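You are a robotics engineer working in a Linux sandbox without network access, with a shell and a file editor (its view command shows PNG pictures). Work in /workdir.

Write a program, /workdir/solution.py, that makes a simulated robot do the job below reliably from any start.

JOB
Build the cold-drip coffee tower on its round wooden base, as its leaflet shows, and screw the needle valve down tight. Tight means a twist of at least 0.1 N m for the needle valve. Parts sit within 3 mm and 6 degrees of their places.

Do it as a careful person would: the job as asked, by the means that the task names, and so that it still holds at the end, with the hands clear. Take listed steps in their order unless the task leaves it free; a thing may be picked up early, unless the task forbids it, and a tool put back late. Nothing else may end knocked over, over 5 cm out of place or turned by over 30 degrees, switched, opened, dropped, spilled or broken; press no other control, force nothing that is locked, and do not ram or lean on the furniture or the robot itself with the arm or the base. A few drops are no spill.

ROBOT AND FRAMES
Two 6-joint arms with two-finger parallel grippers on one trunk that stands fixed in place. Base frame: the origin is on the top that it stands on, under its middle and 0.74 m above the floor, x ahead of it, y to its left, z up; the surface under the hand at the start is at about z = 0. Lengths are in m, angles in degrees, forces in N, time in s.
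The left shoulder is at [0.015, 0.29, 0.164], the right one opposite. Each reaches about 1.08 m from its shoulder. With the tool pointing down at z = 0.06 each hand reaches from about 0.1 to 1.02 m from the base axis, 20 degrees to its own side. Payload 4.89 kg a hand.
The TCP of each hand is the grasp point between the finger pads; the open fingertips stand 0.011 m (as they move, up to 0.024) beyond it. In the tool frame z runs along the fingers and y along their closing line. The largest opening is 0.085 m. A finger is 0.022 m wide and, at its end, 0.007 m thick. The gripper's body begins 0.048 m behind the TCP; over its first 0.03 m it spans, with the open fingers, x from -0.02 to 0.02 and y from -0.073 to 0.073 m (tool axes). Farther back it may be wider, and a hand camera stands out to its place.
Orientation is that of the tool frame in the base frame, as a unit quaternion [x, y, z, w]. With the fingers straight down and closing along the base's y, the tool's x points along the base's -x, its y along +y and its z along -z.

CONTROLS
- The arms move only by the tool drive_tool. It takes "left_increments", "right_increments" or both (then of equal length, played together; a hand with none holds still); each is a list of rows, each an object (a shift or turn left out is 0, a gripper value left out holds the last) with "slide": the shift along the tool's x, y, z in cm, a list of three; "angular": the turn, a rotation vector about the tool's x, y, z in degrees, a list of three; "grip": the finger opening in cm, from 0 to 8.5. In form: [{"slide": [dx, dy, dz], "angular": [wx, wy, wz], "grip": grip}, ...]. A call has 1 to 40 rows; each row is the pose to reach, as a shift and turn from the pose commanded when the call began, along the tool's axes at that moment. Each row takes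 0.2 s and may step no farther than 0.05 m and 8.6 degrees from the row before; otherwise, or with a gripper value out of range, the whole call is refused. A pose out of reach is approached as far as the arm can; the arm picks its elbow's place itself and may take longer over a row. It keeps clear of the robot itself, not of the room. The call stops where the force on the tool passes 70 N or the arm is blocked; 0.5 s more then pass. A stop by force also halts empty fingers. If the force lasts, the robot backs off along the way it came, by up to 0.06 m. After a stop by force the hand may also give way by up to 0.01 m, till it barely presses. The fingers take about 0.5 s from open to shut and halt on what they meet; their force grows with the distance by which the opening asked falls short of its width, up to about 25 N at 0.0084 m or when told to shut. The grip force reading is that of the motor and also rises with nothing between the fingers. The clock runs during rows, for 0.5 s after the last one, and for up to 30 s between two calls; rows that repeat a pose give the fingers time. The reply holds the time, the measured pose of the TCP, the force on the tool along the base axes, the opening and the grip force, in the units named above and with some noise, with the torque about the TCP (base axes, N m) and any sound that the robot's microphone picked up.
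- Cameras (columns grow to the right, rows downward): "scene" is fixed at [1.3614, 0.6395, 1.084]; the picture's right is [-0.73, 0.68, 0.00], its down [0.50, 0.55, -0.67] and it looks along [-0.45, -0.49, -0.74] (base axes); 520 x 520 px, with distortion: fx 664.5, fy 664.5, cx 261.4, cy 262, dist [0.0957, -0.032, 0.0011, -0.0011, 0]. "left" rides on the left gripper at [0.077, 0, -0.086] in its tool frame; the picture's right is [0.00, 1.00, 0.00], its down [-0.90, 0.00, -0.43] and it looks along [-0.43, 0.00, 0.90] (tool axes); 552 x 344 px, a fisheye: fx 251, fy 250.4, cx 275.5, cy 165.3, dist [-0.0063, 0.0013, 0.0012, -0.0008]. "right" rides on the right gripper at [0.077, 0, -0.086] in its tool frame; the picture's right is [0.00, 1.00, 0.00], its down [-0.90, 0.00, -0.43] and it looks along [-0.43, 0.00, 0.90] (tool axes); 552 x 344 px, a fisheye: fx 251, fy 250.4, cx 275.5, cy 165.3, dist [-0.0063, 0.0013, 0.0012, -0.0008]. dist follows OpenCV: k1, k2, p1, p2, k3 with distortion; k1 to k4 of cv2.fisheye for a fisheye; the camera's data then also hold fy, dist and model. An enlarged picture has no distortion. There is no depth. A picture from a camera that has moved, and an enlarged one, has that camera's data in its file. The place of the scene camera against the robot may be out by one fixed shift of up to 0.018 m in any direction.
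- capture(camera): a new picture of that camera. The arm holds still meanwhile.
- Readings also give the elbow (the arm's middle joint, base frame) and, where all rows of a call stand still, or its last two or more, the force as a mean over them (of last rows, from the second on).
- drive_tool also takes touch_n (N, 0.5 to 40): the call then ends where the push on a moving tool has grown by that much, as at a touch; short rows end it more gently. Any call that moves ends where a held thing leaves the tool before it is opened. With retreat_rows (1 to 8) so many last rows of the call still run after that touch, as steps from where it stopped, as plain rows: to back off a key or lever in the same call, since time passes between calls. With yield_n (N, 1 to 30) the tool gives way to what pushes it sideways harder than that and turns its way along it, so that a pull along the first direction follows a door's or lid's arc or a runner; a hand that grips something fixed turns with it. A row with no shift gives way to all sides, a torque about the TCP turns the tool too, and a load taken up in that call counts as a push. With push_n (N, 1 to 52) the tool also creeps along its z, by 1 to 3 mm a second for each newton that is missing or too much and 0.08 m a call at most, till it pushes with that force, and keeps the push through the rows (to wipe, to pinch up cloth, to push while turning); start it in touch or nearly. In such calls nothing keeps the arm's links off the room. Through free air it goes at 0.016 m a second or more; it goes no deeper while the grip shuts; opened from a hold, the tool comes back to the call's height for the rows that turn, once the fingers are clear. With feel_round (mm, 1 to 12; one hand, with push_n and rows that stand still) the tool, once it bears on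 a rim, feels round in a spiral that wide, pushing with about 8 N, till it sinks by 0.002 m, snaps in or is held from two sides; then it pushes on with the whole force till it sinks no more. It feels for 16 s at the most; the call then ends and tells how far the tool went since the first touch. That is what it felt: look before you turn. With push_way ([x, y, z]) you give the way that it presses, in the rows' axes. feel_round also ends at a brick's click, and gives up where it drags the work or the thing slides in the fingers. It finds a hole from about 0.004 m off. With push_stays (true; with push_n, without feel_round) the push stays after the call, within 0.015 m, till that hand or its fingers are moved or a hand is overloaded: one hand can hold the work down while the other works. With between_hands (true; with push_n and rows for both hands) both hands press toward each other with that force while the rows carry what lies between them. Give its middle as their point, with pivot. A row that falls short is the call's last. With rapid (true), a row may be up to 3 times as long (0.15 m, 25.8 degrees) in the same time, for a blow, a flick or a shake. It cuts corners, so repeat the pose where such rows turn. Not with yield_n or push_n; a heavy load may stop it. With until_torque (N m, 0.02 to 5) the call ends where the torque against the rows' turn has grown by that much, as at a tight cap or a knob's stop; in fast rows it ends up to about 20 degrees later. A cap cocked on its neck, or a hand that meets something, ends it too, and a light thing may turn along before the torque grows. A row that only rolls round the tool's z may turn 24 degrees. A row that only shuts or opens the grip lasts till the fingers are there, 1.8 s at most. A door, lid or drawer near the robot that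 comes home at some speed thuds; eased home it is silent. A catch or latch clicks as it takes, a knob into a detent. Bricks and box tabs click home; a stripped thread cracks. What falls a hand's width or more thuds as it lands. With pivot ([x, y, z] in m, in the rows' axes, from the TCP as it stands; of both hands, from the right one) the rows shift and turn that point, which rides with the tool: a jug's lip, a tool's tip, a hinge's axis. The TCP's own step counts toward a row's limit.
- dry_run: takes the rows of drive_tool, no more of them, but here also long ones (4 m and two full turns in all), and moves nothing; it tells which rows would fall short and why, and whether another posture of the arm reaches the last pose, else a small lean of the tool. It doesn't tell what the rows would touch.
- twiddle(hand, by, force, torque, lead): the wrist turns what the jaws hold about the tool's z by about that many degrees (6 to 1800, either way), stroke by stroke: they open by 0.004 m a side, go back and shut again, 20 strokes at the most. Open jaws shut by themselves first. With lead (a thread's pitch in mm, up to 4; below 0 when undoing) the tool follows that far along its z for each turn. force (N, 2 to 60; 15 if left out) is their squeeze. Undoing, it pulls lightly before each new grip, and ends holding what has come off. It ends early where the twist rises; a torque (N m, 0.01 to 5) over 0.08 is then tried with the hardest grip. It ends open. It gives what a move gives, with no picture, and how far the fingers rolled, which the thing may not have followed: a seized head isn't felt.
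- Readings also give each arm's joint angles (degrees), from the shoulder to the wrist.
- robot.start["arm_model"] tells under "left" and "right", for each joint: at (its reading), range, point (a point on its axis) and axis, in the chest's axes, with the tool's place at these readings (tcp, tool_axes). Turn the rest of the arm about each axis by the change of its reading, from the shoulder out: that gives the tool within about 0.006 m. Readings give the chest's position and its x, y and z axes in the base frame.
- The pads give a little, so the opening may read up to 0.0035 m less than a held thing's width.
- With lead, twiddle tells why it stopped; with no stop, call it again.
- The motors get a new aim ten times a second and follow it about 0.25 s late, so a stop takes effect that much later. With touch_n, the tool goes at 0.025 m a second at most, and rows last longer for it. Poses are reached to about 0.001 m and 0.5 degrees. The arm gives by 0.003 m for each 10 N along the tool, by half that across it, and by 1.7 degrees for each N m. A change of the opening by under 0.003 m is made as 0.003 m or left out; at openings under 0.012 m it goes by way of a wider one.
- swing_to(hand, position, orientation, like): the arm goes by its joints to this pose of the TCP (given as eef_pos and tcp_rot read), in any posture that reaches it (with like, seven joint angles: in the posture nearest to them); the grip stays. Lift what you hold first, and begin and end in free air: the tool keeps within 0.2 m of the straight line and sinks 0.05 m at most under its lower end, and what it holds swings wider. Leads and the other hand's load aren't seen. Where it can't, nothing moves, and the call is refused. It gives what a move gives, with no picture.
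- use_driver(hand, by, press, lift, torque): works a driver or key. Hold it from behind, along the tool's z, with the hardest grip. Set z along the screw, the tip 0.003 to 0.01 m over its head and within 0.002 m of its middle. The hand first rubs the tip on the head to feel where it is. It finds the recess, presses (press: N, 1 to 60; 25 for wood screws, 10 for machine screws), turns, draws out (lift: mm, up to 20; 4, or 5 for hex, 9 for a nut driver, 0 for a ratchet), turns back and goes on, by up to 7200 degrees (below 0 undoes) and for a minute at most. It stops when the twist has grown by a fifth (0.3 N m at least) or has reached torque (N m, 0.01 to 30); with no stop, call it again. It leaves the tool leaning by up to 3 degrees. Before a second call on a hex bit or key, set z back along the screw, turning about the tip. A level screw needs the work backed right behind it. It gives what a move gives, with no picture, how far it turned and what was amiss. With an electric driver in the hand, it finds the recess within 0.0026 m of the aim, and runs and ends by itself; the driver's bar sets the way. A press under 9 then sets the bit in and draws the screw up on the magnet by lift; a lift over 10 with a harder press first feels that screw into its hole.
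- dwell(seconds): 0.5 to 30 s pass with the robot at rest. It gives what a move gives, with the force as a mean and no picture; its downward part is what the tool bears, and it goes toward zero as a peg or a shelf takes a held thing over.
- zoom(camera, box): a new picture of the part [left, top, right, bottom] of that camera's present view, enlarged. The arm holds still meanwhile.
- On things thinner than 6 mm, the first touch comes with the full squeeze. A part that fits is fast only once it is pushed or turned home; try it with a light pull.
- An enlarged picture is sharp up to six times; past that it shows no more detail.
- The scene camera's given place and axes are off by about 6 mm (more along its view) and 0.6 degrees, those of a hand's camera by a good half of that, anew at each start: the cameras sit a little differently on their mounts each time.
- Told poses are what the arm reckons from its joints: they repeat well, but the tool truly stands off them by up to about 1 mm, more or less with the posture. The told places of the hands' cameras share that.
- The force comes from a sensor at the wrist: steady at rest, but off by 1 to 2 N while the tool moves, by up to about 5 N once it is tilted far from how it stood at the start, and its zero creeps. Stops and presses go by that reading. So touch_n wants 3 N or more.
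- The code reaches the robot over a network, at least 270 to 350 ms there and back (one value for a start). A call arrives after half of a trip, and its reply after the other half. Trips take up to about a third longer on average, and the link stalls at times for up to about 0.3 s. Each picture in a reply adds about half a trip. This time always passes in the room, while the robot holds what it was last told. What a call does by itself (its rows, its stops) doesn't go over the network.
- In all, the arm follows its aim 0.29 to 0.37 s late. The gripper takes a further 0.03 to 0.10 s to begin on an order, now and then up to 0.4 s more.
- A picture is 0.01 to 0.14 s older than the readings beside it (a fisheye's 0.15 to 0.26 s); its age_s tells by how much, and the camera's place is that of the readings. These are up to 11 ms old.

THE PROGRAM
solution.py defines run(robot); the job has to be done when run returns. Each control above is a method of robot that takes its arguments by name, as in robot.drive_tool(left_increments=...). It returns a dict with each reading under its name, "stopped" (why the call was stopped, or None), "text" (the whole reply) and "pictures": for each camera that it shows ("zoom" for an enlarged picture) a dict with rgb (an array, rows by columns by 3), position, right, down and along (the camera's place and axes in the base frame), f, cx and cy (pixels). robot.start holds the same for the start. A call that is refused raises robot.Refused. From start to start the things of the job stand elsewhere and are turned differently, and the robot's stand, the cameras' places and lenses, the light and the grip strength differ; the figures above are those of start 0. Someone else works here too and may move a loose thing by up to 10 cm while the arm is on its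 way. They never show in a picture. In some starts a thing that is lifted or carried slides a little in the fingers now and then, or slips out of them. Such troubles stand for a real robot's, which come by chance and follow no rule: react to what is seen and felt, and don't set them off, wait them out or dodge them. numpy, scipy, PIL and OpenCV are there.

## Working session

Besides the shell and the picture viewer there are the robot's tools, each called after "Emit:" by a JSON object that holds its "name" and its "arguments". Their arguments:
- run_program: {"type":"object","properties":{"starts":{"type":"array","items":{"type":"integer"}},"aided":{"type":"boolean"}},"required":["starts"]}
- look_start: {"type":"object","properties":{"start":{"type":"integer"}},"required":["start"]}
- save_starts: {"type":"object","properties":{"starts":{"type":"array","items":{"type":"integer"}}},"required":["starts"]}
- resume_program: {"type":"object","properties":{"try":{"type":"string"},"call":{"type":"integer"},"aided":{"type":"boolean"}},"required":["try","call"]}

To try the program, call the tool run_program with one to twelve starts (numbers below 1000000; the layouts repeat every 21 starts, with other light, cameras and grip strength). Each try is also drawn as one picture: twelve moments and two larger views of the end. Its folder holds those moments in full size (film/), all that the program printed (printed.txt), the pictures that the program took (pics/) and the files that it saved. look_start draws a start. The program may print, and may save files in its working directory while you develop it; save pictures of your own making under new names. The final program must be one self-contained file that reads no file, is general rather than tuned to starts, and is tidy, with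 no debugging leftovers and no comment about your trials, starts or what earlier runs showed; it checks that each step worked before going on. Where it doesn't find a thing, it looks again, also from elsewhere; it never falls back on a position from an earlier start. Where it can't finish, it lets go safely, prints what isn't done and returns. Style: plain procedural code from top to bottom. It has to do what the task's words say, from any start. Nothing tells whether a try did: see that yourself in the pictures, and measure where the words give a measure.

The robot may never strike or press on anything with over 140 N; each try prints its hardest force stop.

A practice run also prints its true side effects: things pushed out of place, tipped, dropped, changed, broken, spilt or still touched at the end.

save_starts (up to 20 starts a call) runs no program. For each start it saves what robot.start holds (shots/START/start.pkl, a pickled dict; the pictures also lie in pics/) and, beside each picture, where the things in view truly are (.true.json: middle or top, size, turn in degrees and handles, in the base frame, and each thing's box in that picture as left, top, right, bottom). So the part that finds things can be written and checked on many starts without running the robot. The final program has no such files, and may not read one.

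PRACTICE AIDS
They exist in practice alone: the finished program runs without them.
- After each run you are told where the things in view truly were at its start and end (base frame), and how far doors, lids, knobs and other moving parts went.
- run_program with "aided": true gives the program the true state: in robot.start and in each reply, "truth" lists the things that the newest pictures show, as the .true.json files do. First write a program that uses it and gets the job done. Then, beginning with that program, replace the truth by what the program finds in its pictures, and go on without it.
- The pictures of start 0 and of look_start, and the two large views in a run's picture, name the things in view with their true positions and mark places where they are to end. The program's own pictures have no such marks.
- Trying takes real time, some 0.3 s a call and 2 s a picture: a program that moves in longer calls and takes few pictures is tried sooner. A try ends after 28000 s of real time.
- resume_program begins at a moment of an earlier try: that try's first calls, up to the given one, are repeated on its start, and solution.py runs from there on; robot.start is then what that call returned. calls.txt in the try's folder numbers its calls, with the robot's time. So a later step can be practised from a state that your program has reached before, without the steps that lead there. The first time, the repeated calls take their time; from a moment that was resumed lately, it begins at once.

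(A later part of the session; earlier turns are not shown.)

```bash
cd /workdir; cat src/a_head.py src/b_arm.py src/c_parts.py src/d_room.py
```

```text
import cv2
import numpy as np
from scipy import ndimage
from scipy.optimize import least_squares
from scipy.sparse.csgraph import dijkstra
from scipy.spatial.transform import Rotation

MM = 0.001
UP = np.array([0.0, 0.0, 1.0])
SIDE = {"left": 1.0, "right": -1.0}
OTHER = {"left": "right", "right": "left"}


class Trouble(Exception):
    """A step cannot be finished."""


# ---------------------------------------------------------------- the arms

JOINT_LIMITS = np.array([[-100, 100], [-60, 105], [14, 155], [-60, 265], [15, 165], [-172, 172]], float)
CAMERA_IN_TOOL = np.array([0.077, 0.0, -0.086])


def tool_axes(heading, lean):
    """Tool orientations with a level closing line: the camera stands opposite to the heading,
    and the fingers lean toward the heading (degrees)."""
    heading, lean = np.broadcast_arrays(heading, lean)
    angles = np.stack([heading, 180.0 - lean], -1)
    return Rotation.from_euler("ZY", angles, degrees=True).as_matrix()


def joints_for(hand, p, axes):
    """Joint angles (degrees) for TCP poses, elbow up; NaN where a pose is out of reach."""
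    p, axes = np.atleast_2d(p), np.reshape(axes, (-1, 3, 3))
    s, x, z = SIDE[hand], axes[:, :, 0], axes[:, :, 2]
    d = p - 0.242 * z - [0.06, 0.42 * s, 0.164]
    turn = np.arctan2(d[:, 1], d[:, 0]) + s * np.arcsin(np.minimum(0.134 / np.hypot(d[:, 0], d[:, 1]), 1))
    out = np.c_[np.cos(turn), np.sin(turn), 0 * turn]
    pitch = np.arctan2(-(z * out).sum(1), -z[:, 2])
    link = np.cos(pitch)[:, None] * out - np.sin(pitch)[:, None] * UP
    r, h = ((d - 0.1 * link) * out).sum(1), (d - 0.1 * link)[:, 2]
    bend = np.arccos(np.clip((r * r + h * h - 0.425**2 - 0.392**2) / (2 * 0.425 * 0.392), -1, 1))
    lift = np.arctan2(r, h) - np.arctan2(0.392 * np.sin(bend), 0.425 + 0.392 * np.cos(bend))
    swing = np.pi / 2 + np.arcsin(np.clip(s * (z * np.cross(UP, out)).sum(1), -1, 1))
    roll = -s * np.arctan2((np.cross(-link, x) * z).sum(1), (-link * x).sum(1))
    q = np.degrees(np.c_[-s * turn, lift, bend, lift + bend - pitch, swing, roll])
    q[:, 3] = (q[:, 3] + 76) % 360 - 76
    q[((q < JOINT_LIMITS[:, 0]) | (q > JOINT_LIMITS[:, 1])).any(1)] = np.nan
    return q


def arm_at(hand, q):
    """TCP places, tool axes, and the balls (middles, radii) that wrap the arm's links."""
    s, a = SIDE[hand], np.radians(np.atleast_2d(q))[:, :, None]
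    out = np.cos(a[:, 0]) * [1, 0, 0] - s * np.sin(a[:, 0]) * [0, 1, 0]
    inward = -s * np.cross(UP, out)
    foot = np.array([0.06, 0.42 * s, 0.164]) + 0.007 * inward
    elbow = foot + 0.425 * (np.sin(a[:, 1]) * out + np.cos(a[:, 1]) * UP)
    wrist = elbow + 0.392 * (np.sin(a[:, 1] + a[:, 2]) * out + np.cos(a[:, 1] + a[:, 2]) * UP)
    pitch = a[:, 1] + a[:, 2] - a[:, 3]
    link = np.cos(pitch) * out - np.sin(pitch) * UP
    z = -np.sin(a[:, 4]) * (np.sin(pitch) * out + np.cos(pitch) * UP) + np.cos(a[:, 4]) * inward
    x = -np.cos(a[:, 5]) * link + s * np.sin(a[:, 5]) * np.cross(z, link)
    second = wrist + 0.127 * inward
    third = second + 0.1 * link
    tubes = [(0.6 * elbow + 0.4 * foot + 0.131 * inward, elbow + 0.131 * inward, np.linspace(0.075, 0.088, 6)),
             (elbow + 0.1 * inward, elbow + 0.03 * inward, np.linspace(0.08, 0.065, 3)),
             (elbow, wrist, np.interp(np.linspace(0, 392, 28), [73, 102, 116, 275, 350, 392], [62, 45, 39, 39, 55, 66]) * MM),
             (wrist + 0.025 * inward, second, np.linspace(0.06, 0.046, 6)),
             (second - 0.02 * link, third, np.full(6, 0.046)),
             (third - 0.02 * z, third + 0.12 * z, np.linspace(0.048, 0.042, 8))]
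    middles = [u[:, None] + (v - u)[:, None] * np.linspace(0, 1, len(r))[:, None] for u, v, r in tubes]
    radii = np.concatenate([r for _, _, r in tubes])
    return third + 0.242 * z, np.stack([x, np.cross(z, x), z], -1), np.concatenate(middles, 1), radii


def fingertip(opening):
    """How far the fingertips stand beyond the TCP."""
    return np.sqrt(0.0575**2 - (opening / 2 - 0.0057)**2) - 0.033


def gripper_balls(opening):
    """Balls (x, y, z, radius in the tool frame) that wrap the fingers, the gripper's body and the camera."""
    y, tip = opening / 2, fingertip(opening)
    swing = np.arctan2(0.037, 0.044) - np.arcsin((y - 0.0057) / 0.0575)
    knuckle = np.array([0.0306 + 0.0317 * np.cos(swing - 0.119), -0.0835 + 0.0317 * np.sin(swing - 0.119)])
    side = [(x, y + 0.004, tip - d, 0.004) for x in (-0.007, 0, 0.007) for d in (0.004, 0.012, 0.02, 0.028, 0.036)]
    side += [(x, y + d, tip, 0) for x in (-0.011, 0.011) for d in (0, 0.007)]
    for x in (-1, 1):
        side += [(0.002 * x, y + 0.008, tip - 0.022, 0.006), (0.004 * x, y + 0.011, tip - 0.034, 0.008)]
        for t in (0, 0.5, 1):
            side.append((0.012 * x, (1 - t) * (y + 0.0075) + t * 0.0132, (1 - t) * (tip - 0.0445) - t * 0.0775, 0.008))
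        for t in (0, 0.33, 0.67, 1):
            side.append((0.004 * x, *((1 - t) * np.array([y + 0.0255, tip - 0.051]) + t * knuckle), 0.011))
    side += [(0, 0.016, -0.069, 0.021), (0, 0.035, -0.085, 0.018), (0.083, 0.009, -0.1, 0.024)]
    side = np.array(side)
    body = [(0, 0, -0.097, 0.037), (0, 0, -0.12, 0.039), (0.055, 0, -0.115, 0.02)]
    body += [(-0.05, 0, z, 0.02) for z in (-0.069, -0.085, -0.1)]
    return np.vstack([side, side * [1, -1, 1, 1], body])


# ---------------------------------------------------------------- the parts

# Each part is turned from a profile: (radius, height) in mm, from its foot up the outside and down the inside.
PROFILES = {
    "base": [(0, 0), (68.5, 0), (70, 1.5), (70, 18.5), (68.5, 20), (38.3, 20), (36.8, 18.5), (36.8, 17), (0, 17)],
    "ring": [(24.5, 0), (66.5, 0), (68, 1.5), (68, 18.5), (66.5, 20), (24.5, 20), (23.2, 18.5), (23.2, 1.5)],
    "post": [(0, 0), (4, 0), (5, 1), (5, 9.5), (6.5, 9.5), (7.5, 10.5), (7.5, 103.5), (6.5, 104.5), (5, 104.5), (5, 113), (4, 114), (0, 114)],
    "carafe": [(0, 0), (33, 0), (36, 3), (36, 23), (23, 55), (23, 72), (20, 72), (20, 55), (33, 23), (33, 3), (0, 3)],
    "funnel": [(3.7, 0), (17.2, 0), (19.2, 2), (19.2, 7), (27, 7), (27, 16), (26, 17), (7.5, 13), (3.7, 7)],
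    "chamber": [(2, 0), (20.7, 0), (22.25, 1.5), (22.25, 28), (27.5, 28), (27.5, 66), (25, 66), (25, 34), (19.7, 28), (19.7, 2.5), (2, 2.5)],
    "filter": [(0, 0), (17.5, 0), (18.5, 1), (18.5, 3.5), (17.8, 4.2), (2, 4.2), (2, 42), (6.3, 42), (6.3, 52.5), (4.8, 54), (0, 54)],
    "sieve": [(0, 0), (23, 0), (24.5, 1.5), (24.5, 5), (27.5, 5), (27.5, 8), (27, 8.5), (6, 8.5), (6, 20.5), (4.5, 22), (0, 22)],
    "finial": [(0, 0), (4, 0), (5, 1), (5, 10), (8, 10), (9, 11), (9, 22), (7.4, 25.5), (0, 27)],
    "vessel": [(3, 0), (20.7, 0), (22.25, 1.5), (22.25, 24.4), (29.5, 24.4), (29.5, 77), (27, 77), (27, 30), (19.7, 24), (19.7, 3), (7.5, 3), (7.5, 16), (6.5, 16), (3, 13)],
    "lid": [(3.8, 0), (24.8, 0), (26.3, 1.5), (26.3, 6), (29.3, 6), (29.3, 15.5), (27.8, 17), (5.3, 17), (3.8, 15.5)],
    "needle": [(0, 0), (2, 0), (3, 1), (3, 77), (11.1, 77), (11.1, 89), (10.1, 90), (0, 90)],
}
# The corners of each profile that show as edges even where they are not its outline.
CREASES = {"base": [4, 5, 7], "ring": [4, 5, 6], "post": [9, 10], "carafe": [5, 6], "funnel": [], "chamber": [5, 6], "filter": [7, 9],
           "sieve": [7, 8], "finial": [7], "vessel": [5, 6, 11, 13], "lid": [6, 7, 8], "needle": [6]}
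# The three post holes of the base and of a ring, in the part's frame.
HOLES = 0.054 * np.array([[np.cos(a), np.sin(a), 0] for a in np.radians([0, 120, 240])])
HOLE_RADIUS = 0.0056
GLASS = ("carafe", "chamber", "vessel")


def distance_table(profile):
    """The signed distance to a profile for each half millimetre of radius and height, from 10 mm under its foot."""
    inside = np.zeros((540, 340), np.uint8)
    cv2.fillPoly(inside, [np.round((np.array(profile) + [0, 10]) * 64).astype(np.int32)], 1, shift=4)
    return (ndimage.distance_transform_edt(1 - inside) - ndimage.distance_transform_edt(inside))[::2, ::2] / 4 * MM


DISTANCES = {kind: distance_table(profile) for kind, profile in PROFILES.items()}
RADIUS = {kind: max(r for r, _ in profile) * MM for kind, profile in PROFILES.items()}
HEIGHT = {kind: max(z for _, z in profile) * MM for kind, profile in PROFILES.items()}

# Where on a part (radius, height) its colour shows, and the limits of that colour against the table's:
# the logarithms of brightness, of red over green and of green over blue.
WHITE = ((0.0, 1.0), (-0.14, 0.06), (-0.15, 0.1))
COLOURS = {
    "base": ((20, 17), ((-0.4, 0.8), (-0.14, 0.4), (0.05, 0.6))), "ring": ((40, 20), ((-1.0, 0.35), (0.04, 0.6), (0.0, 0.6))),
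    "post": ((3, 95), ((-1.0, 0.6), (-0.1, 0.5), (0.15, 1.3))), "carafe": ((14, 40), ((-0.2, 0.5), (-0.1, 0.03), (-0.08, 0.06))),
    "funnel": ((18, 14), WHITE), "chamber": ((14, 40), ((-0.8, 0.25), (0.05, 0.5), (0.14, 1.3))),
    "filter": ((11, 4), WHITE), "sieve": ((21, 8), ((-0.2, 0.9), *WHITE[1:])),
    "finial": ((4, 20), ((-0.8, 0.4), (-0.12, 0.4), (0.55, 3.0))), "vessel": ((17, 45), ((-0.7, 0.3), (-0.5, -0.04), (-0.5, -0.03))),
    "lid": ((17, 17), ((0.0, 0.8), (-0.14, 0.3), (-0.04, 0.45))), "needle": ((6, 90), ((-0.8, 0.4), (-0.12, 0.4), (0.4, 3.0))),
}
COUNTS = {"base": 1, "ring": 2, "carafe": 1, "funnel": 1, "chamber": 1, "filter": 1, "sieve": 1, "vessel": 1, "lid": 1, "finial": 3}
# The rack's size, the places of the posts and of the needle in it, and how high their feet stand there.
RACK = np.array([0.092, 0.214, 0.0225])
RACK_PLACES = [("post", -0.023, 0.042 * k, 0.013) for k in range(-2, 3)] + [("post", 0.023, 0.042, 0.013), ("needle", 0.023, 0.084, 0.005)]
LEAFLET_HEIGHT, LEAFLET_LEAN, LEAFLET_FOOT = 0.259, 0.149, 0.195
RADIUS["leaflet"], HEIGHT["leaflet"] = 0.21, LEAFLET_HEIGHT
# The least share of a part's edges that must agree with a picture.
LEAST = {"base": 0.4, "ring": 0.38, "post": 0.35, "carafe": 0.42, "funnel": 0.5, "chamber": 0.36, "filter": 0.42, "sieve": 0.4,
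         "finial": 0.42, "vessel": 0.36, "lid": 0.4, "needle": 0.38}
# Parts that may lie on their side: the height of the foot's middle then, and how the axis rises (degrees).
LYING = {"finial": (0.009, 0), "post": (0.0075, 0), "needle": (0.003, 6), "filter": (0.0178, -13.5)}
# Where a part is pinched: its width there, the lowest height on its axis that the pads cover, the lowest height
# that a pad's corner may reach, and how much higher it can still be held (all in mm).
GRIPS = {"carafe": (46, 56.5, 0, 6), "funnel": (54, 6.5, 2, 3.5), "post": (15, 80, 0, 10), "ring": (47.5, 3, 2.5, 4), "chamber": (55, 45, 0, 10),
         "filter": (12.6, 42, 0, 3), "sieve": (12, 10, 10, 2.5), "finial": (18, 12, 11.7, 2.5), "vessel": (59, 55, 0, 11),
         "lid": (58.6, 7.2, 2, 2), "needle": (22.2, 78.5, 78.5, 2), "base": (33, 3, 2.5, 4)}
# The order of the leaflet: what comes next, the height of its foot over the base's foot, and how deep it goes in (mm).
STEPS = [("carafe", 17, 3), ("funnel", 82, 7), *[("post", 10.5, 9.5)] * 3, ("ring", 115, 9.5), ("chamber", 107, 28), ("filter", 109.5, 63.5),
         ("sieve", 168, 5), *[("post", 125.5, 9.5)] * 3, ("ring", 230, 9.5), *[("finial", 240, 10)] * 3, ("vessel", 225.6, 24.4),
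         ("lid", 296.6, 6), ("needle", 241, 73)]

# ---------------------------------------------------------------- keeping clear

def turned(angle):
    """The turn about the vertical by so many degrees."""
    return Rotation.from_euler("z", angle, degrees=True).as_matrix()


def leaflet_gap(leaflet, points):
    """Distance to the wedge that a standing leaflet and its props fill."""
    local = (points - leaflet["foot"] - 0.006 * UP) @ leaflet["axes"]
    across = np.inf
    for foot in (LEAFLET_LEAN, LEAFLET_LEAN - LEAFLET_FOOT):
        slope = np.array([foot, -LEAFLET_HEIGHT]) / np.hypot(foot, LEAFLET_HEIGHT)
        x, z = local[..., 0], local[..., 2] - LEAFLET_HEIGHT
        along = np.maximum(x * slope[0] + z * slope[1], 0)
        across = np.minimum(across, np.hypot(x - along * slope[0], z - along * slope[1]))
    depth = -z / LEAFLET_HEIGHT
    inside = (x < depth * LEAFLET_LEAN) & (x > depth * (LEAFLET_LEAN - LEAFLET_FOOT))
    return np.hypot(np.where(inside, 0, across), np.maximum(abs(local[..., 1]) - RADIUS["leaflet"], 0))


def thing_gap(thing, points):
    """Distance to a part, or to a block such as the rack."""
    local = (points - thing["foot"]) @ thing["axes"]
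    if "block" in thing:
        beyond = abs(local - [0, 0, thing["block"][2] / 2]) - np.array(thing["block"]) / 2
        return np.linalg.norm(np.maximum(beyond, 0), axis=-1) + np.minimum(beyond.max(-1), 0)
    table = DISTANCES[thing["kind"]]
    r, z = np.hypot(local[..., 0], local[..., 1]) * 2000, local[..., 2] * 2000 + 20
    column, row = np.minimum(r, table.shape[1] - 1), np.clip(z, 0, table.shape[0] - 1)
    return table[(row + 0.5).astype(int), (column + 0.5).astype(int)] + np.hypot(r - column, z - row) / 2000 * 0.8


def held_balls(kind, foot, axes):
    """Points (as balls of no radius) on the outside of a part that has this pose in the tool frame."""
    profile, points = np.array(PROFILES[kind]) * MM, []
    for a, b in zip(profile, profile[1:]):
        if b[1] > a[1] + 0.003 or a[1] == b[1] == 0:
            for r, z in np.linspace(b, a, 1 if a[1] == b[1] else 2 + int((b[1] - a[1]) / 0.022)):
                around = np.linspace(0, 2 * np.pi, int(np.clip(r / 0.002, 5, 24)), endpoint=False)
                points.append(np.c_[r * np.cos(around), r * np.sin(around), z + 0 * around])
    points = np.vstack(points) @ axes.T + foot
    return np.c_[points, np.zeros(len(points))]


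def balls_gap(things, points, radii):
    """For each pose, the least distance from its balls to the things."""
    least = np.full(len(points), 1.0)
    low, high = points.min(1) - 0.16, points.max(1) + 0.16
    for thing in things:
        reach = max(thing["block"]) / 2 if "block" in thing else 0
        near = ((thing["foot"] + reach > low) & (thing["foot"] - reach < high)).all(1)
        if near.any():
            least[near] = np.minimum(least[near], (thing_gap(thing, points[near]) - radii).min(1))
    return least


def clearances(job, hand, q, balls, skip=()):
    """For each posture: the arm's and the hand's distance to everything, and the hand's to the table."""
    p, axes, links, radii = arm_at(hand, q)
    tool = p[:, None] + np.einsum("nij,kj->nki", axes, balls[:, :3])
    things = [t for t in job["things"] + job["blocks"] if t is not job["held"][hand] and not any(t is s for s in skip)]
    things = [t for t in things if t is not job["held"][OTHER[hand]]]
    arm = np.minimum(balls_gap(things, links[:, 24:], radii[24:]), (links[..., 2] - radii).min(1))
    near = balls_gap(things, tool, balls[:, 3])
    for leaflet in job["leaflets"]:
        arm = np.minimum(arm, (leaflet_gap(leaflet, links) - radii).min(1))
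        near = np.minimum(near, (leaflet_gap(leaflet, tool[:, ::3]) - balls[::3, 3]).min(1) - 0.005)
    other_p, _, other_links, _ = arm_at(OTHER[hand], posture(job, OTHER[hand]))
    ours, theirs = np.concatenate([links[:, ::3], p[:, None]], 1), np.vstack([other_links[0, ::3], other_p])
    arm = np.minimum(arm, np.linalg.norm(ours[:, :, None] - theirs, axis=-1).min((1, 2)) - 0.16)
    return arm, near, (tool[..., 2] - balls[:, 3]).min(1)


def hand_balls(job, hand, opening=None):
    """Balls round the hand and what it holds."""
    balls = gripper_balls(job["now"][hand + "_grip_width"] if opening is None else opening)
    held = job["held"][hand]
    return balls if held is None else np.vstack([balls, held_balls(held["kind"], *held["in_hand"])])


def posture(job, hand):
    return np.delete(np.array(job["now"][hand + "_joint angles"], float), 2)


def between(a, b, step=2.0):
    """Postures along the straight way from one to another."""
    count = int(np.max(abs(b - a) * [1.5, 1.5, 1, 0.6, 0.6, 0.25]) / step) + 2
    return a + (b - a) * np.linspace(0, 1, count)[:, None]


def find_route(job, hand, goal, balls):
    """Postures to pass through on a clear way to the goal, or None."""
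    start, weights = posture(job, hand), np.array([1.0, 1.0, 0.7, 0.4, 0.4, 0.2])
    room = lambda q: np.min(clearances(job, hand, q, balls), 0)
    ends = np.array([start, goal])
    at_ends = room(ends)

    def is_clear(a, b):
        q = between(a, b)
        away = np.linalg.norm((q[:, None] - ends) * weights, axis=-1)
        return (room(q) >= np.minimum(0.03, (at_ends - 0.003 + 0.0015 * away).min(1))).all()

    if is_clear(start, goal):
        return [start, goal]
    random = np.random.default_rng(0)
    for spread in (0.5, 1.0, 2.0):
        share = np.clip(random.uniform(-0.3, 1.3, (150, 1)), 0, 1)
        nodes = start + share * (goal - start) + spread * random.normal([0, -14, 0, -8, 0, 0], [4, 8, 10, 14, 7, 20], (150, 6))
        nodes = np.clip(nodes, JOINT_LIMITS[:, 0] + [0, 0, 10, 0, 15, 0], JOINT_LIMITS[:, 1] - [0, 0, 0, 0, 15, 0])
        nodes = np.vstack([ends, nodes[room(nodes) > 0.035]])
        cost = np.linalg.norm((nodes[:, None] - nodes) * weights, axis=-1) + 3
        cost[0, 1] = cost[1, 0] = 0
        passed = set()
        for _ in range(120):
            _, before = dijkstra(cost, indices=1, return_predecessors=True)
            if before[0] < 0:
                break
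            way = [0]
            while way[-1] != 1:
                way.append(before[way[-1]])
            for a, b in zip(way, way[1:]):
                if (a, b) not in passed and not is_clear(nodes[a], nodes[b]):
                    cost[a, b] = cost[b, a] = 0
                    break
                passed.add((a, b))
            else:
                return list(nodes[way])
    return None
```

```bash
cd /workdir; cat src/e_move.py src/i_plan.py src/j_survey.py src/k_act.py
```

```text
# ---------------------------------------------------------------- moving

def ask(job, control, **arguments):
    """Call one of the robot's controls and keep its readings."""
    reply = getattr(job["robot"], control)(**arguments)
    job["now"].update({k: v for k, v in reply.items() if k.startswith(("left_", "right_", "time"))})
    return reply


def tcp(job, hand):
    """The measured place and axes of a hand."""
    now = job["now"]
    return np.array(now[hand + "_eef_pos"]), Rotation.from_quat(now[hand + "_tcp_rot"]).as_matrix()


def angle_between(a, b):
    """The angle (degrees) between two orientations."""
    return np.degrees(np.arccos(np.clip((np.sum(a * b, (-2, -1)) - 1) / 2, -1, 1)))


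def play(job, hand, poses, grip=None, **options):
    """Drive through TCP poses, one row each; ends early where the robot stops."""
    for first in range(0, len(poses), 40):
        p0, axes0 = job["aim"][hand]
        rows = [{"slide": (100 * (p - p0) @ axes0).tolist(),
                 "angular": Rotation.from_matrix(axes0.T @ axes).as_rotvec(degrees=True).tolist()}
                for p, axes in poses[first:first + 40]]
        if grip is not None:
            rows[0]["grip"] = float(np.clip(100 * grip, 0, 8.5))
        reply = ask(job, "drive_tool", **{hand + "_increments": rows}, **options)
        job["aim"][hand] = poses[first:first + 40][-1]
        if "out of reach" in reply["text"]:
            reply["stopped"] = reply["stopped"] or "out of reach"
        if reply["stopped"] or "push_n" in options or "yield_n" in options:
            job["aim"][hand] = tcp(job, hand)
            if reply["stopped"]:
                break
    return reply


def straight(start, goal, step=0.03):
    """TCP poses along a straight line, the start left out."""
    (p0, axes0), (p1, axes1) = start, goal
    turn = Rotation.from_matrix(axes0.T @ axes1).as_rotvec()
    count = int(max(np.linalg.norm(p1 - p0) / step, np.degrees(np.linalg.norm(turn)) / 7) + 0.999) or 1
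    return [(p0 + (p1 - p0) * t, axes0 @ Rotation.from_rotvec(turn * t).as_matrix()) for t in np.arange(1, count + 1) / count]


def slide(job, hand, p, axes=None, step=0.03, rest=0, **options):
    """Move the TCP in a straight line."""
    poses = straight(job["aim"][hand], (np.array(p, float), job["aim"][hand][1] if axes is None else axes), step)
    return play(job, hand, poses + poses[-1:] * rest, **options)


def set_grip(job, hand, opening):
    return play(job, hand, [job["aim"][hand]], grip=opening)


def travel(job, hand, p, axes, grip=None):
    """Take a hand to a pose by a way that is clear of everything known."""
    goal = joints_for(hand, p, axes)[0]
    balls = hand_balls(job, hand)
    if grip is not None:
        balls = np.vstack([balls, gripper_balls(grip)])
    route = None if np.isnan(goal).any() else find_route(job, hand, goal, balls)
    if route is None:
        raise Trouble(f"no clear way for the {hand} hand")
    q = np.vstack([between(a, b, 0.25) for a, b in zip(route, route[1:])])
    places, turns = arm_at(hand, q)[:2]
    length = np.r_[0, np.cumsum(np.maximum(np.linalg.norm(np.diff(places, axis=0), axis=1) / 0.042,
                                           angle_between(turns[1:], turns[:-1]) / 7.4))]
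    count = int(length[-1]) + 2
    pace = np.cumsum(np.r_[0.6, np.ones(count - 2), 0.4])
    picks = np.searchsorted(length, pace / pace[-1] * length[-1])[:-1]
    reply = play(job, hand, [(places[k], turns[k]) for k in picks] + [(np.array(p, float), axes)] * 2, grip=grip)
    if reply["stopped"]:
        raise Trouble(f"the {hand} arm was stopped on its way")
    return reply


# ---------------------------------------------------------------- choosing grasps

LEANS = np.arange(-60, 61, 5.0)


def grasp_for(kind, lean, shallow):
    """A tool pose in the part's own frame that pinches it with the fingers leaning so far from its axis."""
    width, covered, lowest, spare = np.array(GRIPS[kind]) * MM
    axes, aside = tool_axes(0.0, lean), np.clip(lean / 45, -1, 1) * 0.007 * (kind != "ring")
    height = max(covered, lowest + (0.011 - abs(aside)) * np.sin(np.radians(abs(lean)))) + shallow * spare
    place = np.array([0, 0.0442 * (kind == "ring"), height]) - axes @ [aside, 0, fingertip(width)]
    return place, axes


def spins(thing):
    """The turns about a part's axis from which it can be held."""
    if thing["axes"][2, 2] < 0.7:
        level = np.degrees(np.arctan2(thing["axes"][2, 1], thing["axes"][2, 0]))
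        return np.array([level, level + 180])
    return np.arange(0, 360, 10.0)


def poses_round(thing, grasp, turns):
    """The tool poses of a grasp that is turned about the part's axis."""
    axes = thing["axes"] @ Rotation.from_euler("z", np.array(turns)[:, None], degrees=True).as_matrix()
    return thing["foot"] + axes @ grasp[0], axes @ grasp[1]


def ease(job, hand, places, axes, opening, rises, skip=()):
    """How comfortably a hand stands in these poses and at some heights over them: below 0 it cannot."""
    merit, balls = np.ones(len(places)), gripper_balls(opening)
    for rise in rises:
        alive = np.flatnonzero(merit > 0)
        q = joints_for(hand, places[alive] + rise * UP, axes[alive])
        reached = ~np.isnan(q).any(1)
        merit[alive[~reached]], alive, q = -9, alive[reached], q[reached]
        if len(q):
            arm, near, table = clearances(job, hand, q, balls, skip)
            joints = np.min([q[:, 2] - 12, (q[:, 4] - 13) / 2, (167 - q[:, 4]) / 2, (174 - abs(q[:, 5])) / 0.8], 0)
            merit[alive] = np.min([merit[alive], (arm - 0.004) / 0.02, (near - 0.0007) / 0.005, (table - 0.0007) / 0.001, joints / 16], 0)
    return merit


def view_merit(axes):
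    """How well the hand's camera sees from above what is between the fingers."""
    steep = np.degrees(np.arccos(np.clip(axes[:, 2] @ CAMERA_IN_TOOL / np.linalg.norm(CAMERA_IN_TOOL), -1, 1)))
    return -0.012 * np.maximum(steep - 45, 0)


def best_of(job, hand, thing, grasp, turns, opening, rises, skip):
    """The merit of the best turn of a grasp about a part's axis, and that turn."""
    places, axes = poses_round(thing, grasp, turns)
    merit = ease(job, hand, places, axes, opening, rises, skip)
    here = np.linalg.norm(joints_for(hand, places, axes)[:, 5:] - posture(job, hand)[5], axis=1)
    merit = np.where(merit > 0, np.maximum(merit + view_merit(axes) - 0.0002 * np.nan_to_num(here), 0.001), merit)
    return merit.max(), turns[merit.argmax()]


def plan_grasp(job, thing, seat=None, depth=0.0, hands=SIDE):
    """The best way to take a part and, if a seat is given, to set it there; None if there is none."""
    kind, best = thing["kind"], None
    width = GRIPS[kind][0] * MM
    lift = 0.035 + 0.02 * (thing["foot"][2] > 0.003)
    for shallow in (0, 1):
        for lean in sorted(LEANS, key=lambda a: abs(a + 4)):
            cost = 0.3 * shallow + 0.004 * abs(lean + 4)
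            grasp = grasp_for(kind, lean, shallow)
            for hand in hands:
                for gap in (0.014, 0.007):
                    limit = 1 - cost - 0.15 * (gap < 0.01)
                    if best and best["merit"] > limit - 0.03:
                        continue
                    taking, turn = best_of(job, hand, thing, grasp, spins(thing), width + gap, (0, lift, lift / 2), [thing])
                    if taking <= 0 or best and best["merit"] > taking * limit:
                        continue
                    setting = plan_setting(job, hand, seat, poses_round({**thing, "foot": np.zeros(3), "axes": np.eye(3)}, grasp, [turn]), depth, thing)["merit"] if seat else 1
                    if setting > 0 and (not best or min(taking, setting) * limit > best["merit"]):
                        best = {"merit": min(taking, setting) * limit, "hand": hand, "grasp": grasp, "turn": turn, "opening": width + gap, "lift": lift,
                                "lean": lean, "shallow": shallow, "taking": taking, "setting": setting}
    return best


def plan_setting(job, hand, seat, grasp, depth, thing):
    """How to turn a held part about its axis for its seat, and from how far above its seat to let it slide home."""
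    grasp, width = (np.reshape(grasp[0], 3), np.reshape(grasp[1], (3, 3))), GRIPS[seat["kind"]][0] * MM
    turns = np.arange(0, 360, 120.0 if "holes" in seat else 10.0)
    best = {"merit": -9}
    for short in (0, 0.007, 0.014, 0.021) if seat["kind"] == "filter" else (0,):
        rises = (short, depth + 0.014, (short + depth) / 2 + 0.007)
        merit, turn = best_of(job, hand, seat, grasp, turns, width + 0.006, rises, [thing])
        if merit * (1 - 15 * short) > best["merit"]:
            best = {"merit": merit * (1 - 15 * short), "turn": turn, "short": short}
    return best


def seats_of(base):
    """Where each part of the tower belongs, in the order of the leaflet."""
    seats = []
    holes = sorted(HOLES @ base["axes"].T, key=lambda hole: -hole[0])
    for number, (kind, height, depth) in enumerate(STEPS):
        nth = STEPS[:number].count((kind, height, depth))
        seat = {"kind": kind, "foot": base["foot"] + [0, 0, height * MM], "axes": base["axes"], "depth": depth * MM}
        if kind in ("post", "finial"):
            seat["foot"] = seat["foot"] + holes[nth]
        if kind == "ring":
            seat["holes"] = True
        seats.append(seat)
    return seats

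# ---------------------------------------------------------------- the first look round

def park(job, hand):
    """Take a hand out of the other's way."""
    place = np.array([0.42, 0.62 * SIDE[hand], 0.46])
    if np.linalg.norm(tcp(job, hand)[0] - place) > 0.01:
        travel(job, hand, place, tool_axes(0, 0))


def survey(job):
    """Find the leaflets and all parts, and learn how the hands' cameras sit."""
    job["blocks"] = [{"foot": np.array([0.8, 0, 0]), "axes": np.eye(3), "block": (0.8, 2.4, 0.27)}]
    for hand in SIDE:
        slide(job, hand, tcp(job, hand)[0] * [1, 1, 0] + 0.42 * UP)
    low, high = [], []
    for hand, low_places, high_places in (("right", (-0.08, -0.2, -0.35), (-0.15, -0.45, -0.75)), ("left", (0.1, 0.3, 0.5), (0.75, 0.45, 0.15))):
        park(job, OTHER[hand])
        for y, (x, heading, lean) in zip(low_places, ((0.76, -115, -12), (0.78, 0, 3), (0.77, 150, -12))):
            travel(job, hand, np.array([x, y, 0.37]), tool_axes(heading * SIDE[hand], lean), grip=0.085)
            low += [look(job, hand, np.array([ahead, y + aside, 0]), 0.16) for ahead in (0.75, 0.96) for aside in (-0.12, 0.12)]
        for y in high_places:
            travel(job, hand, np.array([0.58, y, 0.55]), tool_axes(0, -5))
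            high.append(look(job, hand, np.array([0.55, y, 0.15]), 0.4))
    job["blocks"] = []
    marks = find_parts(low, {kind: COUNTS[kind] for kind in ("base", "ring", "funnel", "filter", "lid", "chamber")}, WORK_AREA, slack=2)
    for slack in (5, 1.5):
        calibrate(job, low, marks, slack)
    rack, things = find_rack(low, WORK_AREA)
    if rack is None:
        raise Trouble("the rack is not in sight")
    job["blocks"] = [rack]
    things += find_parts(low, {kind: count for kind, count in COUNTS.items() if kind != "finial"}, WORK_AREA, things)
    things += find_parts(low, {"finial": COUNTS["finial"]}, WORK_AREA, things, fallen=True)
    calibrate(job, low, things, 1.0)
    for picture in high:
        remount(picture, job["mount"][picture["hand"]])
    job["things"], job["leaflets"] = things, find_leaflets(high)
    return low


def learn_mounts(job, pictures):
    """Close looks at the base from several sides show exactly how each camera sits."""
    base = next(t for t in job["things"] if t["kind"] == "base")
    headings, leans = (a.ravel() for a in np.meshgrid(np.arange(0, 360, 10.0), LEANS[LEANS <= 20]))
    axes = tool_axes(headings, leans)
    places = base["foot"] + 0.085 * UP - 0.02 * axes[:, :, 0]
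    for hand in ("left", "right"):
        park(job, OTHER[hand])
        merit = ease(job, hand, places, axes, 0.085, (0, -0.02)) - 0.006 * abs(leans + 10)
        chosen = []
        while len(chosen) < 3 and merit.max() > 0:
            chosen.append(merit.argmax())
            merit[angle_between(axes, axes[chosen[-1]]) < 85] = 0
        for k in sorted(chosen, key=lambda k: joints_for(hand, places[k], axes[k])[0, 5]):
            travel(job, hand, places[k], axes[k])
            pictures = pictures + [look(job, hand, middle_of(base), 0.085)]
    for slack in (1.5, 0.5):
        calibrate(job, pictures, job["things"], slack)
    for picture in pictures[-6:]:
        note("cal", base, {**fit(picture, base, loose(2, 2, 0, 1.5), others_than(job, base)), "picture": picture})

# ---------------------------------------------------------------- taking and setting down

def note(*words):
    pass


def others_than(job, thing):
    return [t for t in job["things"] + job["blocks"] if t is not thing]


def move_to(thing, pose):
    thing["foot"], thing["axes"] = pose["foot"], pose["axes"]


def inverse(place, axes):
    return -axes.T @ place, axes.T


def carry_along(job, hand):
    """Bring the pose of what a hand holds up to date."""
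    (p, axes), held = tcp(job, hand), job["held"][hand]
    held["foot"], held["axes"] = p + axes @ held["in_hand"][0], axes @ held["in_hand"][1]


def inspect(job, hand, thing, freedom, target=None):
    """A close look at a thing, and its fit."""
    kind = thing["kind"]
    picture = look(job, hand, middle_of(thing) if target is None else target, max(RADIUS[kind], 0.4 * HEIGHT[kind]) + 0.022)
    return {**fit(picture, thing, freedom, others_than(job, thing)), "picture": picture}


def holds(job, hand, kind):
    return abs(job["now"][hand + "_grip_width"] - GRIPS[kind][0] * MM) < 0.004


def take(job, thing, plan):
    """Pinch a part as planned and lift it; tells whether the hand has it."""
    hand, kind = plan["hand"], thing["kind"]
    park(job, OTHER[hand])
    (p,), (axes,) = poses_round(thing, plan["grasp"], [plan["turn"]])
    travel(job, hand, p + plan["lift"] * UP, axes, grip=plan["opening"])
    lying = thing["axes"][2, 2] < 0.7
    seen = inspect(job, hand, thing, loose(2, 1, 1.0 * (kind == "needle"), 3 * (lying or "holes" in thing)))
    note("look", thing, seen)
    if seen["agree"] < 0.3:
        return False
    seen["foot"][2] = thing["foot"][2]
    move_to(thing, seen)
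    (p,), (axes,) = poses_round(thing, plan["grasp"], [plan["turn"]])
    slide(job, hand, p + 0.85 * plan["lift"] * UP, axes)
    if slide(job, hand, p, step=0.005, touch_n=5)["stopped"]:
        slide(job, hand, p + plan["lift"] * UP)
        return False
    set_grip(job, hand, 0)
    p, axes = tcp(job, hand)
    thing["in_hand"] = (axes.T @ (thing["foot"] - p) * [1, 0 + (kind == "ring"), 1], axes.T @ thing["axes"])
    job["held"][hand] = thing
    slide(job, hand, job["aim"][hand][0] + plan["lift"] * UP, step=0.012)
    return holds(job, hand, kind)


def check_hold(job, hand):
    """See how the part sits in the fingers."""
    thing, axes = job["held"][hand], tcp(job, hand)[1]
    carry_along(job, hand)
    freedom = np.zeros((5, 6))
    freedom[:3, :3], freedom[3:, 3:] = axes.T * np.array([[1.5], [1.0], [1.5]]) * MM, axes.T[:2] * np.radians([[0.5], [2]])
    if "holes" in thing:
        freedom = np.vstack([freedom, loose(spin=1.5)])
    seen = inspect(job, hand, thing, freedom)
    note("hold", thing, seen)
    if seen["agree"] > 0.3:
        p, axes = tcp(job, hand)
        thing["in_hand"] = axes.T @ (seen["foot"] - p), axes.T @ seen["axes"]
        carry_along(job, hand)


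def measure_seat(job, hand, seat):
    """Look at what a part is to stand on, and correct its seat by that."""
    shifts = []
    for support in seat["on"]:
        target = support["foot"] + HEIGHT[support["kind"]] * UP * (0.9 if support["kind"] == "post" else 0.7)
        seen = inspect(job, hand, support, loose(2, 1, 0, 1.5 * ("holes" in support)), target)
        note("seat", support, seen)
        if seen["agree"] > 0.3 and seen["in_view"] > 0.25:
            seen["foot"][2] = support["foot"][2]
            move_to(support, seen)
    if len(seat["on"]) == 3:
        feet = np.array([post["foot"] for post in seat["on"]])
        spokes = (feet - feet.mean(0)) @ [1, 1j, 0]
        seat["foot"][:2], seat["axes"] = feet.mean(0)[:2], turned(np.angle((spokes**3).sum(), deg=True) / 3)
    else:
        support = seat["on"][0]
        holes = support["foot"] + (HOLES if seat["kind"] in ("post", "finial") else np.zeros((1, 3))) @ support["axes"].T
        seat["foot"][:2] = holes[np.linalg.norm((holes - seat["foot"])[:, :2], axis=1).argmin(), :2]


def over_seat(job, hand, seat):
    """The tool pose, nearest in turn to the present one, that has the held part in its seat."""
    grasp = inverse(*job["held"][hand]["in_hand"])
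    places, axes = poses_round(seat, grasp, np.arange(0, 360, 120 if "holes" in seat else 0.25))
    nearest = angle_between(axes, job["aim"][hand][1]).argmin()
    return places[nearest], axes[nearest]


def set_down(job, hand, seat):
    thing, depth = job["held"][hand], seat["depth"]
    way = plan_setting(job, hand, seat, inverse(*thing["in_hand"]), depth, thing)
    (p,), (axes,) = poses_round(seat, inverse(*thing["in_hand"]), [way["turn"]])
    travel(job, hand, p + (depth + 0.014) * UP, axes)
    check_hold(job, hand)
    measure_seat(job, hand, seat)
    p, axes = over_seat(job, hand, seat)
    slide(job, hand, p + (depth + 0.008) * UP, axes)
    slide(job, hand, p + (depth + 0.003) * UP, rest=1)
    goal = p + (way["short"] or -0.003) * UP
    for _ in range(4):
        reply = slide(job, hand, goal, step=0.0015, touch_n=4)
        if not reply["stopped"] or tcp(job, hand)[0][2] < goal[2] + 0.0045:
            break
    note("short", (tcp(job, hand)[0] - p) * 1000, way)
    if seat["kind"] == "needle":
        note("plan", "screw")
        return
    set_grip(job, hand, job["now"][hand + "_grip_width"] + 0.007)
    job["held"][hand] = None
    move_to(thing, seat)
    slide(job, hand, job["aim"][hand][0] * [1, 1, 0] + (p[2] + max(depth + 0.014, 0.03)) * UP, step=0.012)
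    seen = inspect(job, hand, thing, loose(1.5, 1.5, 2, 1.5 * ("holes" in thing)))
    note("done", thing, seen)


SUPPORTS = {"carafe": ("base", 1), "funnel": ("carafe", 1), "ring": ("post", 3), "chamber": ("ring", 1), "filter": ("chamber", 1), "sieve": ("chamber", 1),
            "finial": ("ring", 1), "vessel": ("ring", 1), "lid": ("vessel", 1), "needle": ("lid", 1)}


def build(job):
    built = job.setdefault("built", [t for t in job["things"] if t["kind"] == "base"])
    for number in range(len(built) - 1, len(STEPS)):
        seat = seats_of(built[0])[number]
        kind, count = SUPPORTS.get(seat["kind"]) or ("ring" if number > 5 else "base", 1)
        seat["on"] = [t for t in built if t["kind"] == kind][-count:]
        free = [t for t in job["things"] if t["kind"] == seat["kind"] and not any(t is b for b in built)]
        plans = [(plan_grasp(job, t, seat, seat["depth"]), t) for t in free[-3:]]
        plan, thing = max(plans, key=lambda x: x[0]["merit"] if x[0] else -1)
        note("plan", seat["kind"], plan)
        if plan is None:
            raise Trouble("no plan")
        if seat["kind"] == "ring":
            hand = plan["hand"]
            park(job, OTHER[hand])
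            (p,), (axes,) = poses_round(seat, plan["grasp"], [plan_setting(job, hand, seat, plan["grasp"], seat["depth"], thing)["turn"]])
            travel(job, hand, p + 0.035 * UP, axes, grip=0.085)
            measure_seat(job, hand, seat)
        if not take(job, thing, plan):
            raise Trouble("not taken")
        set_down(job, plan["hand"], seat)
        built.append(thing)
```

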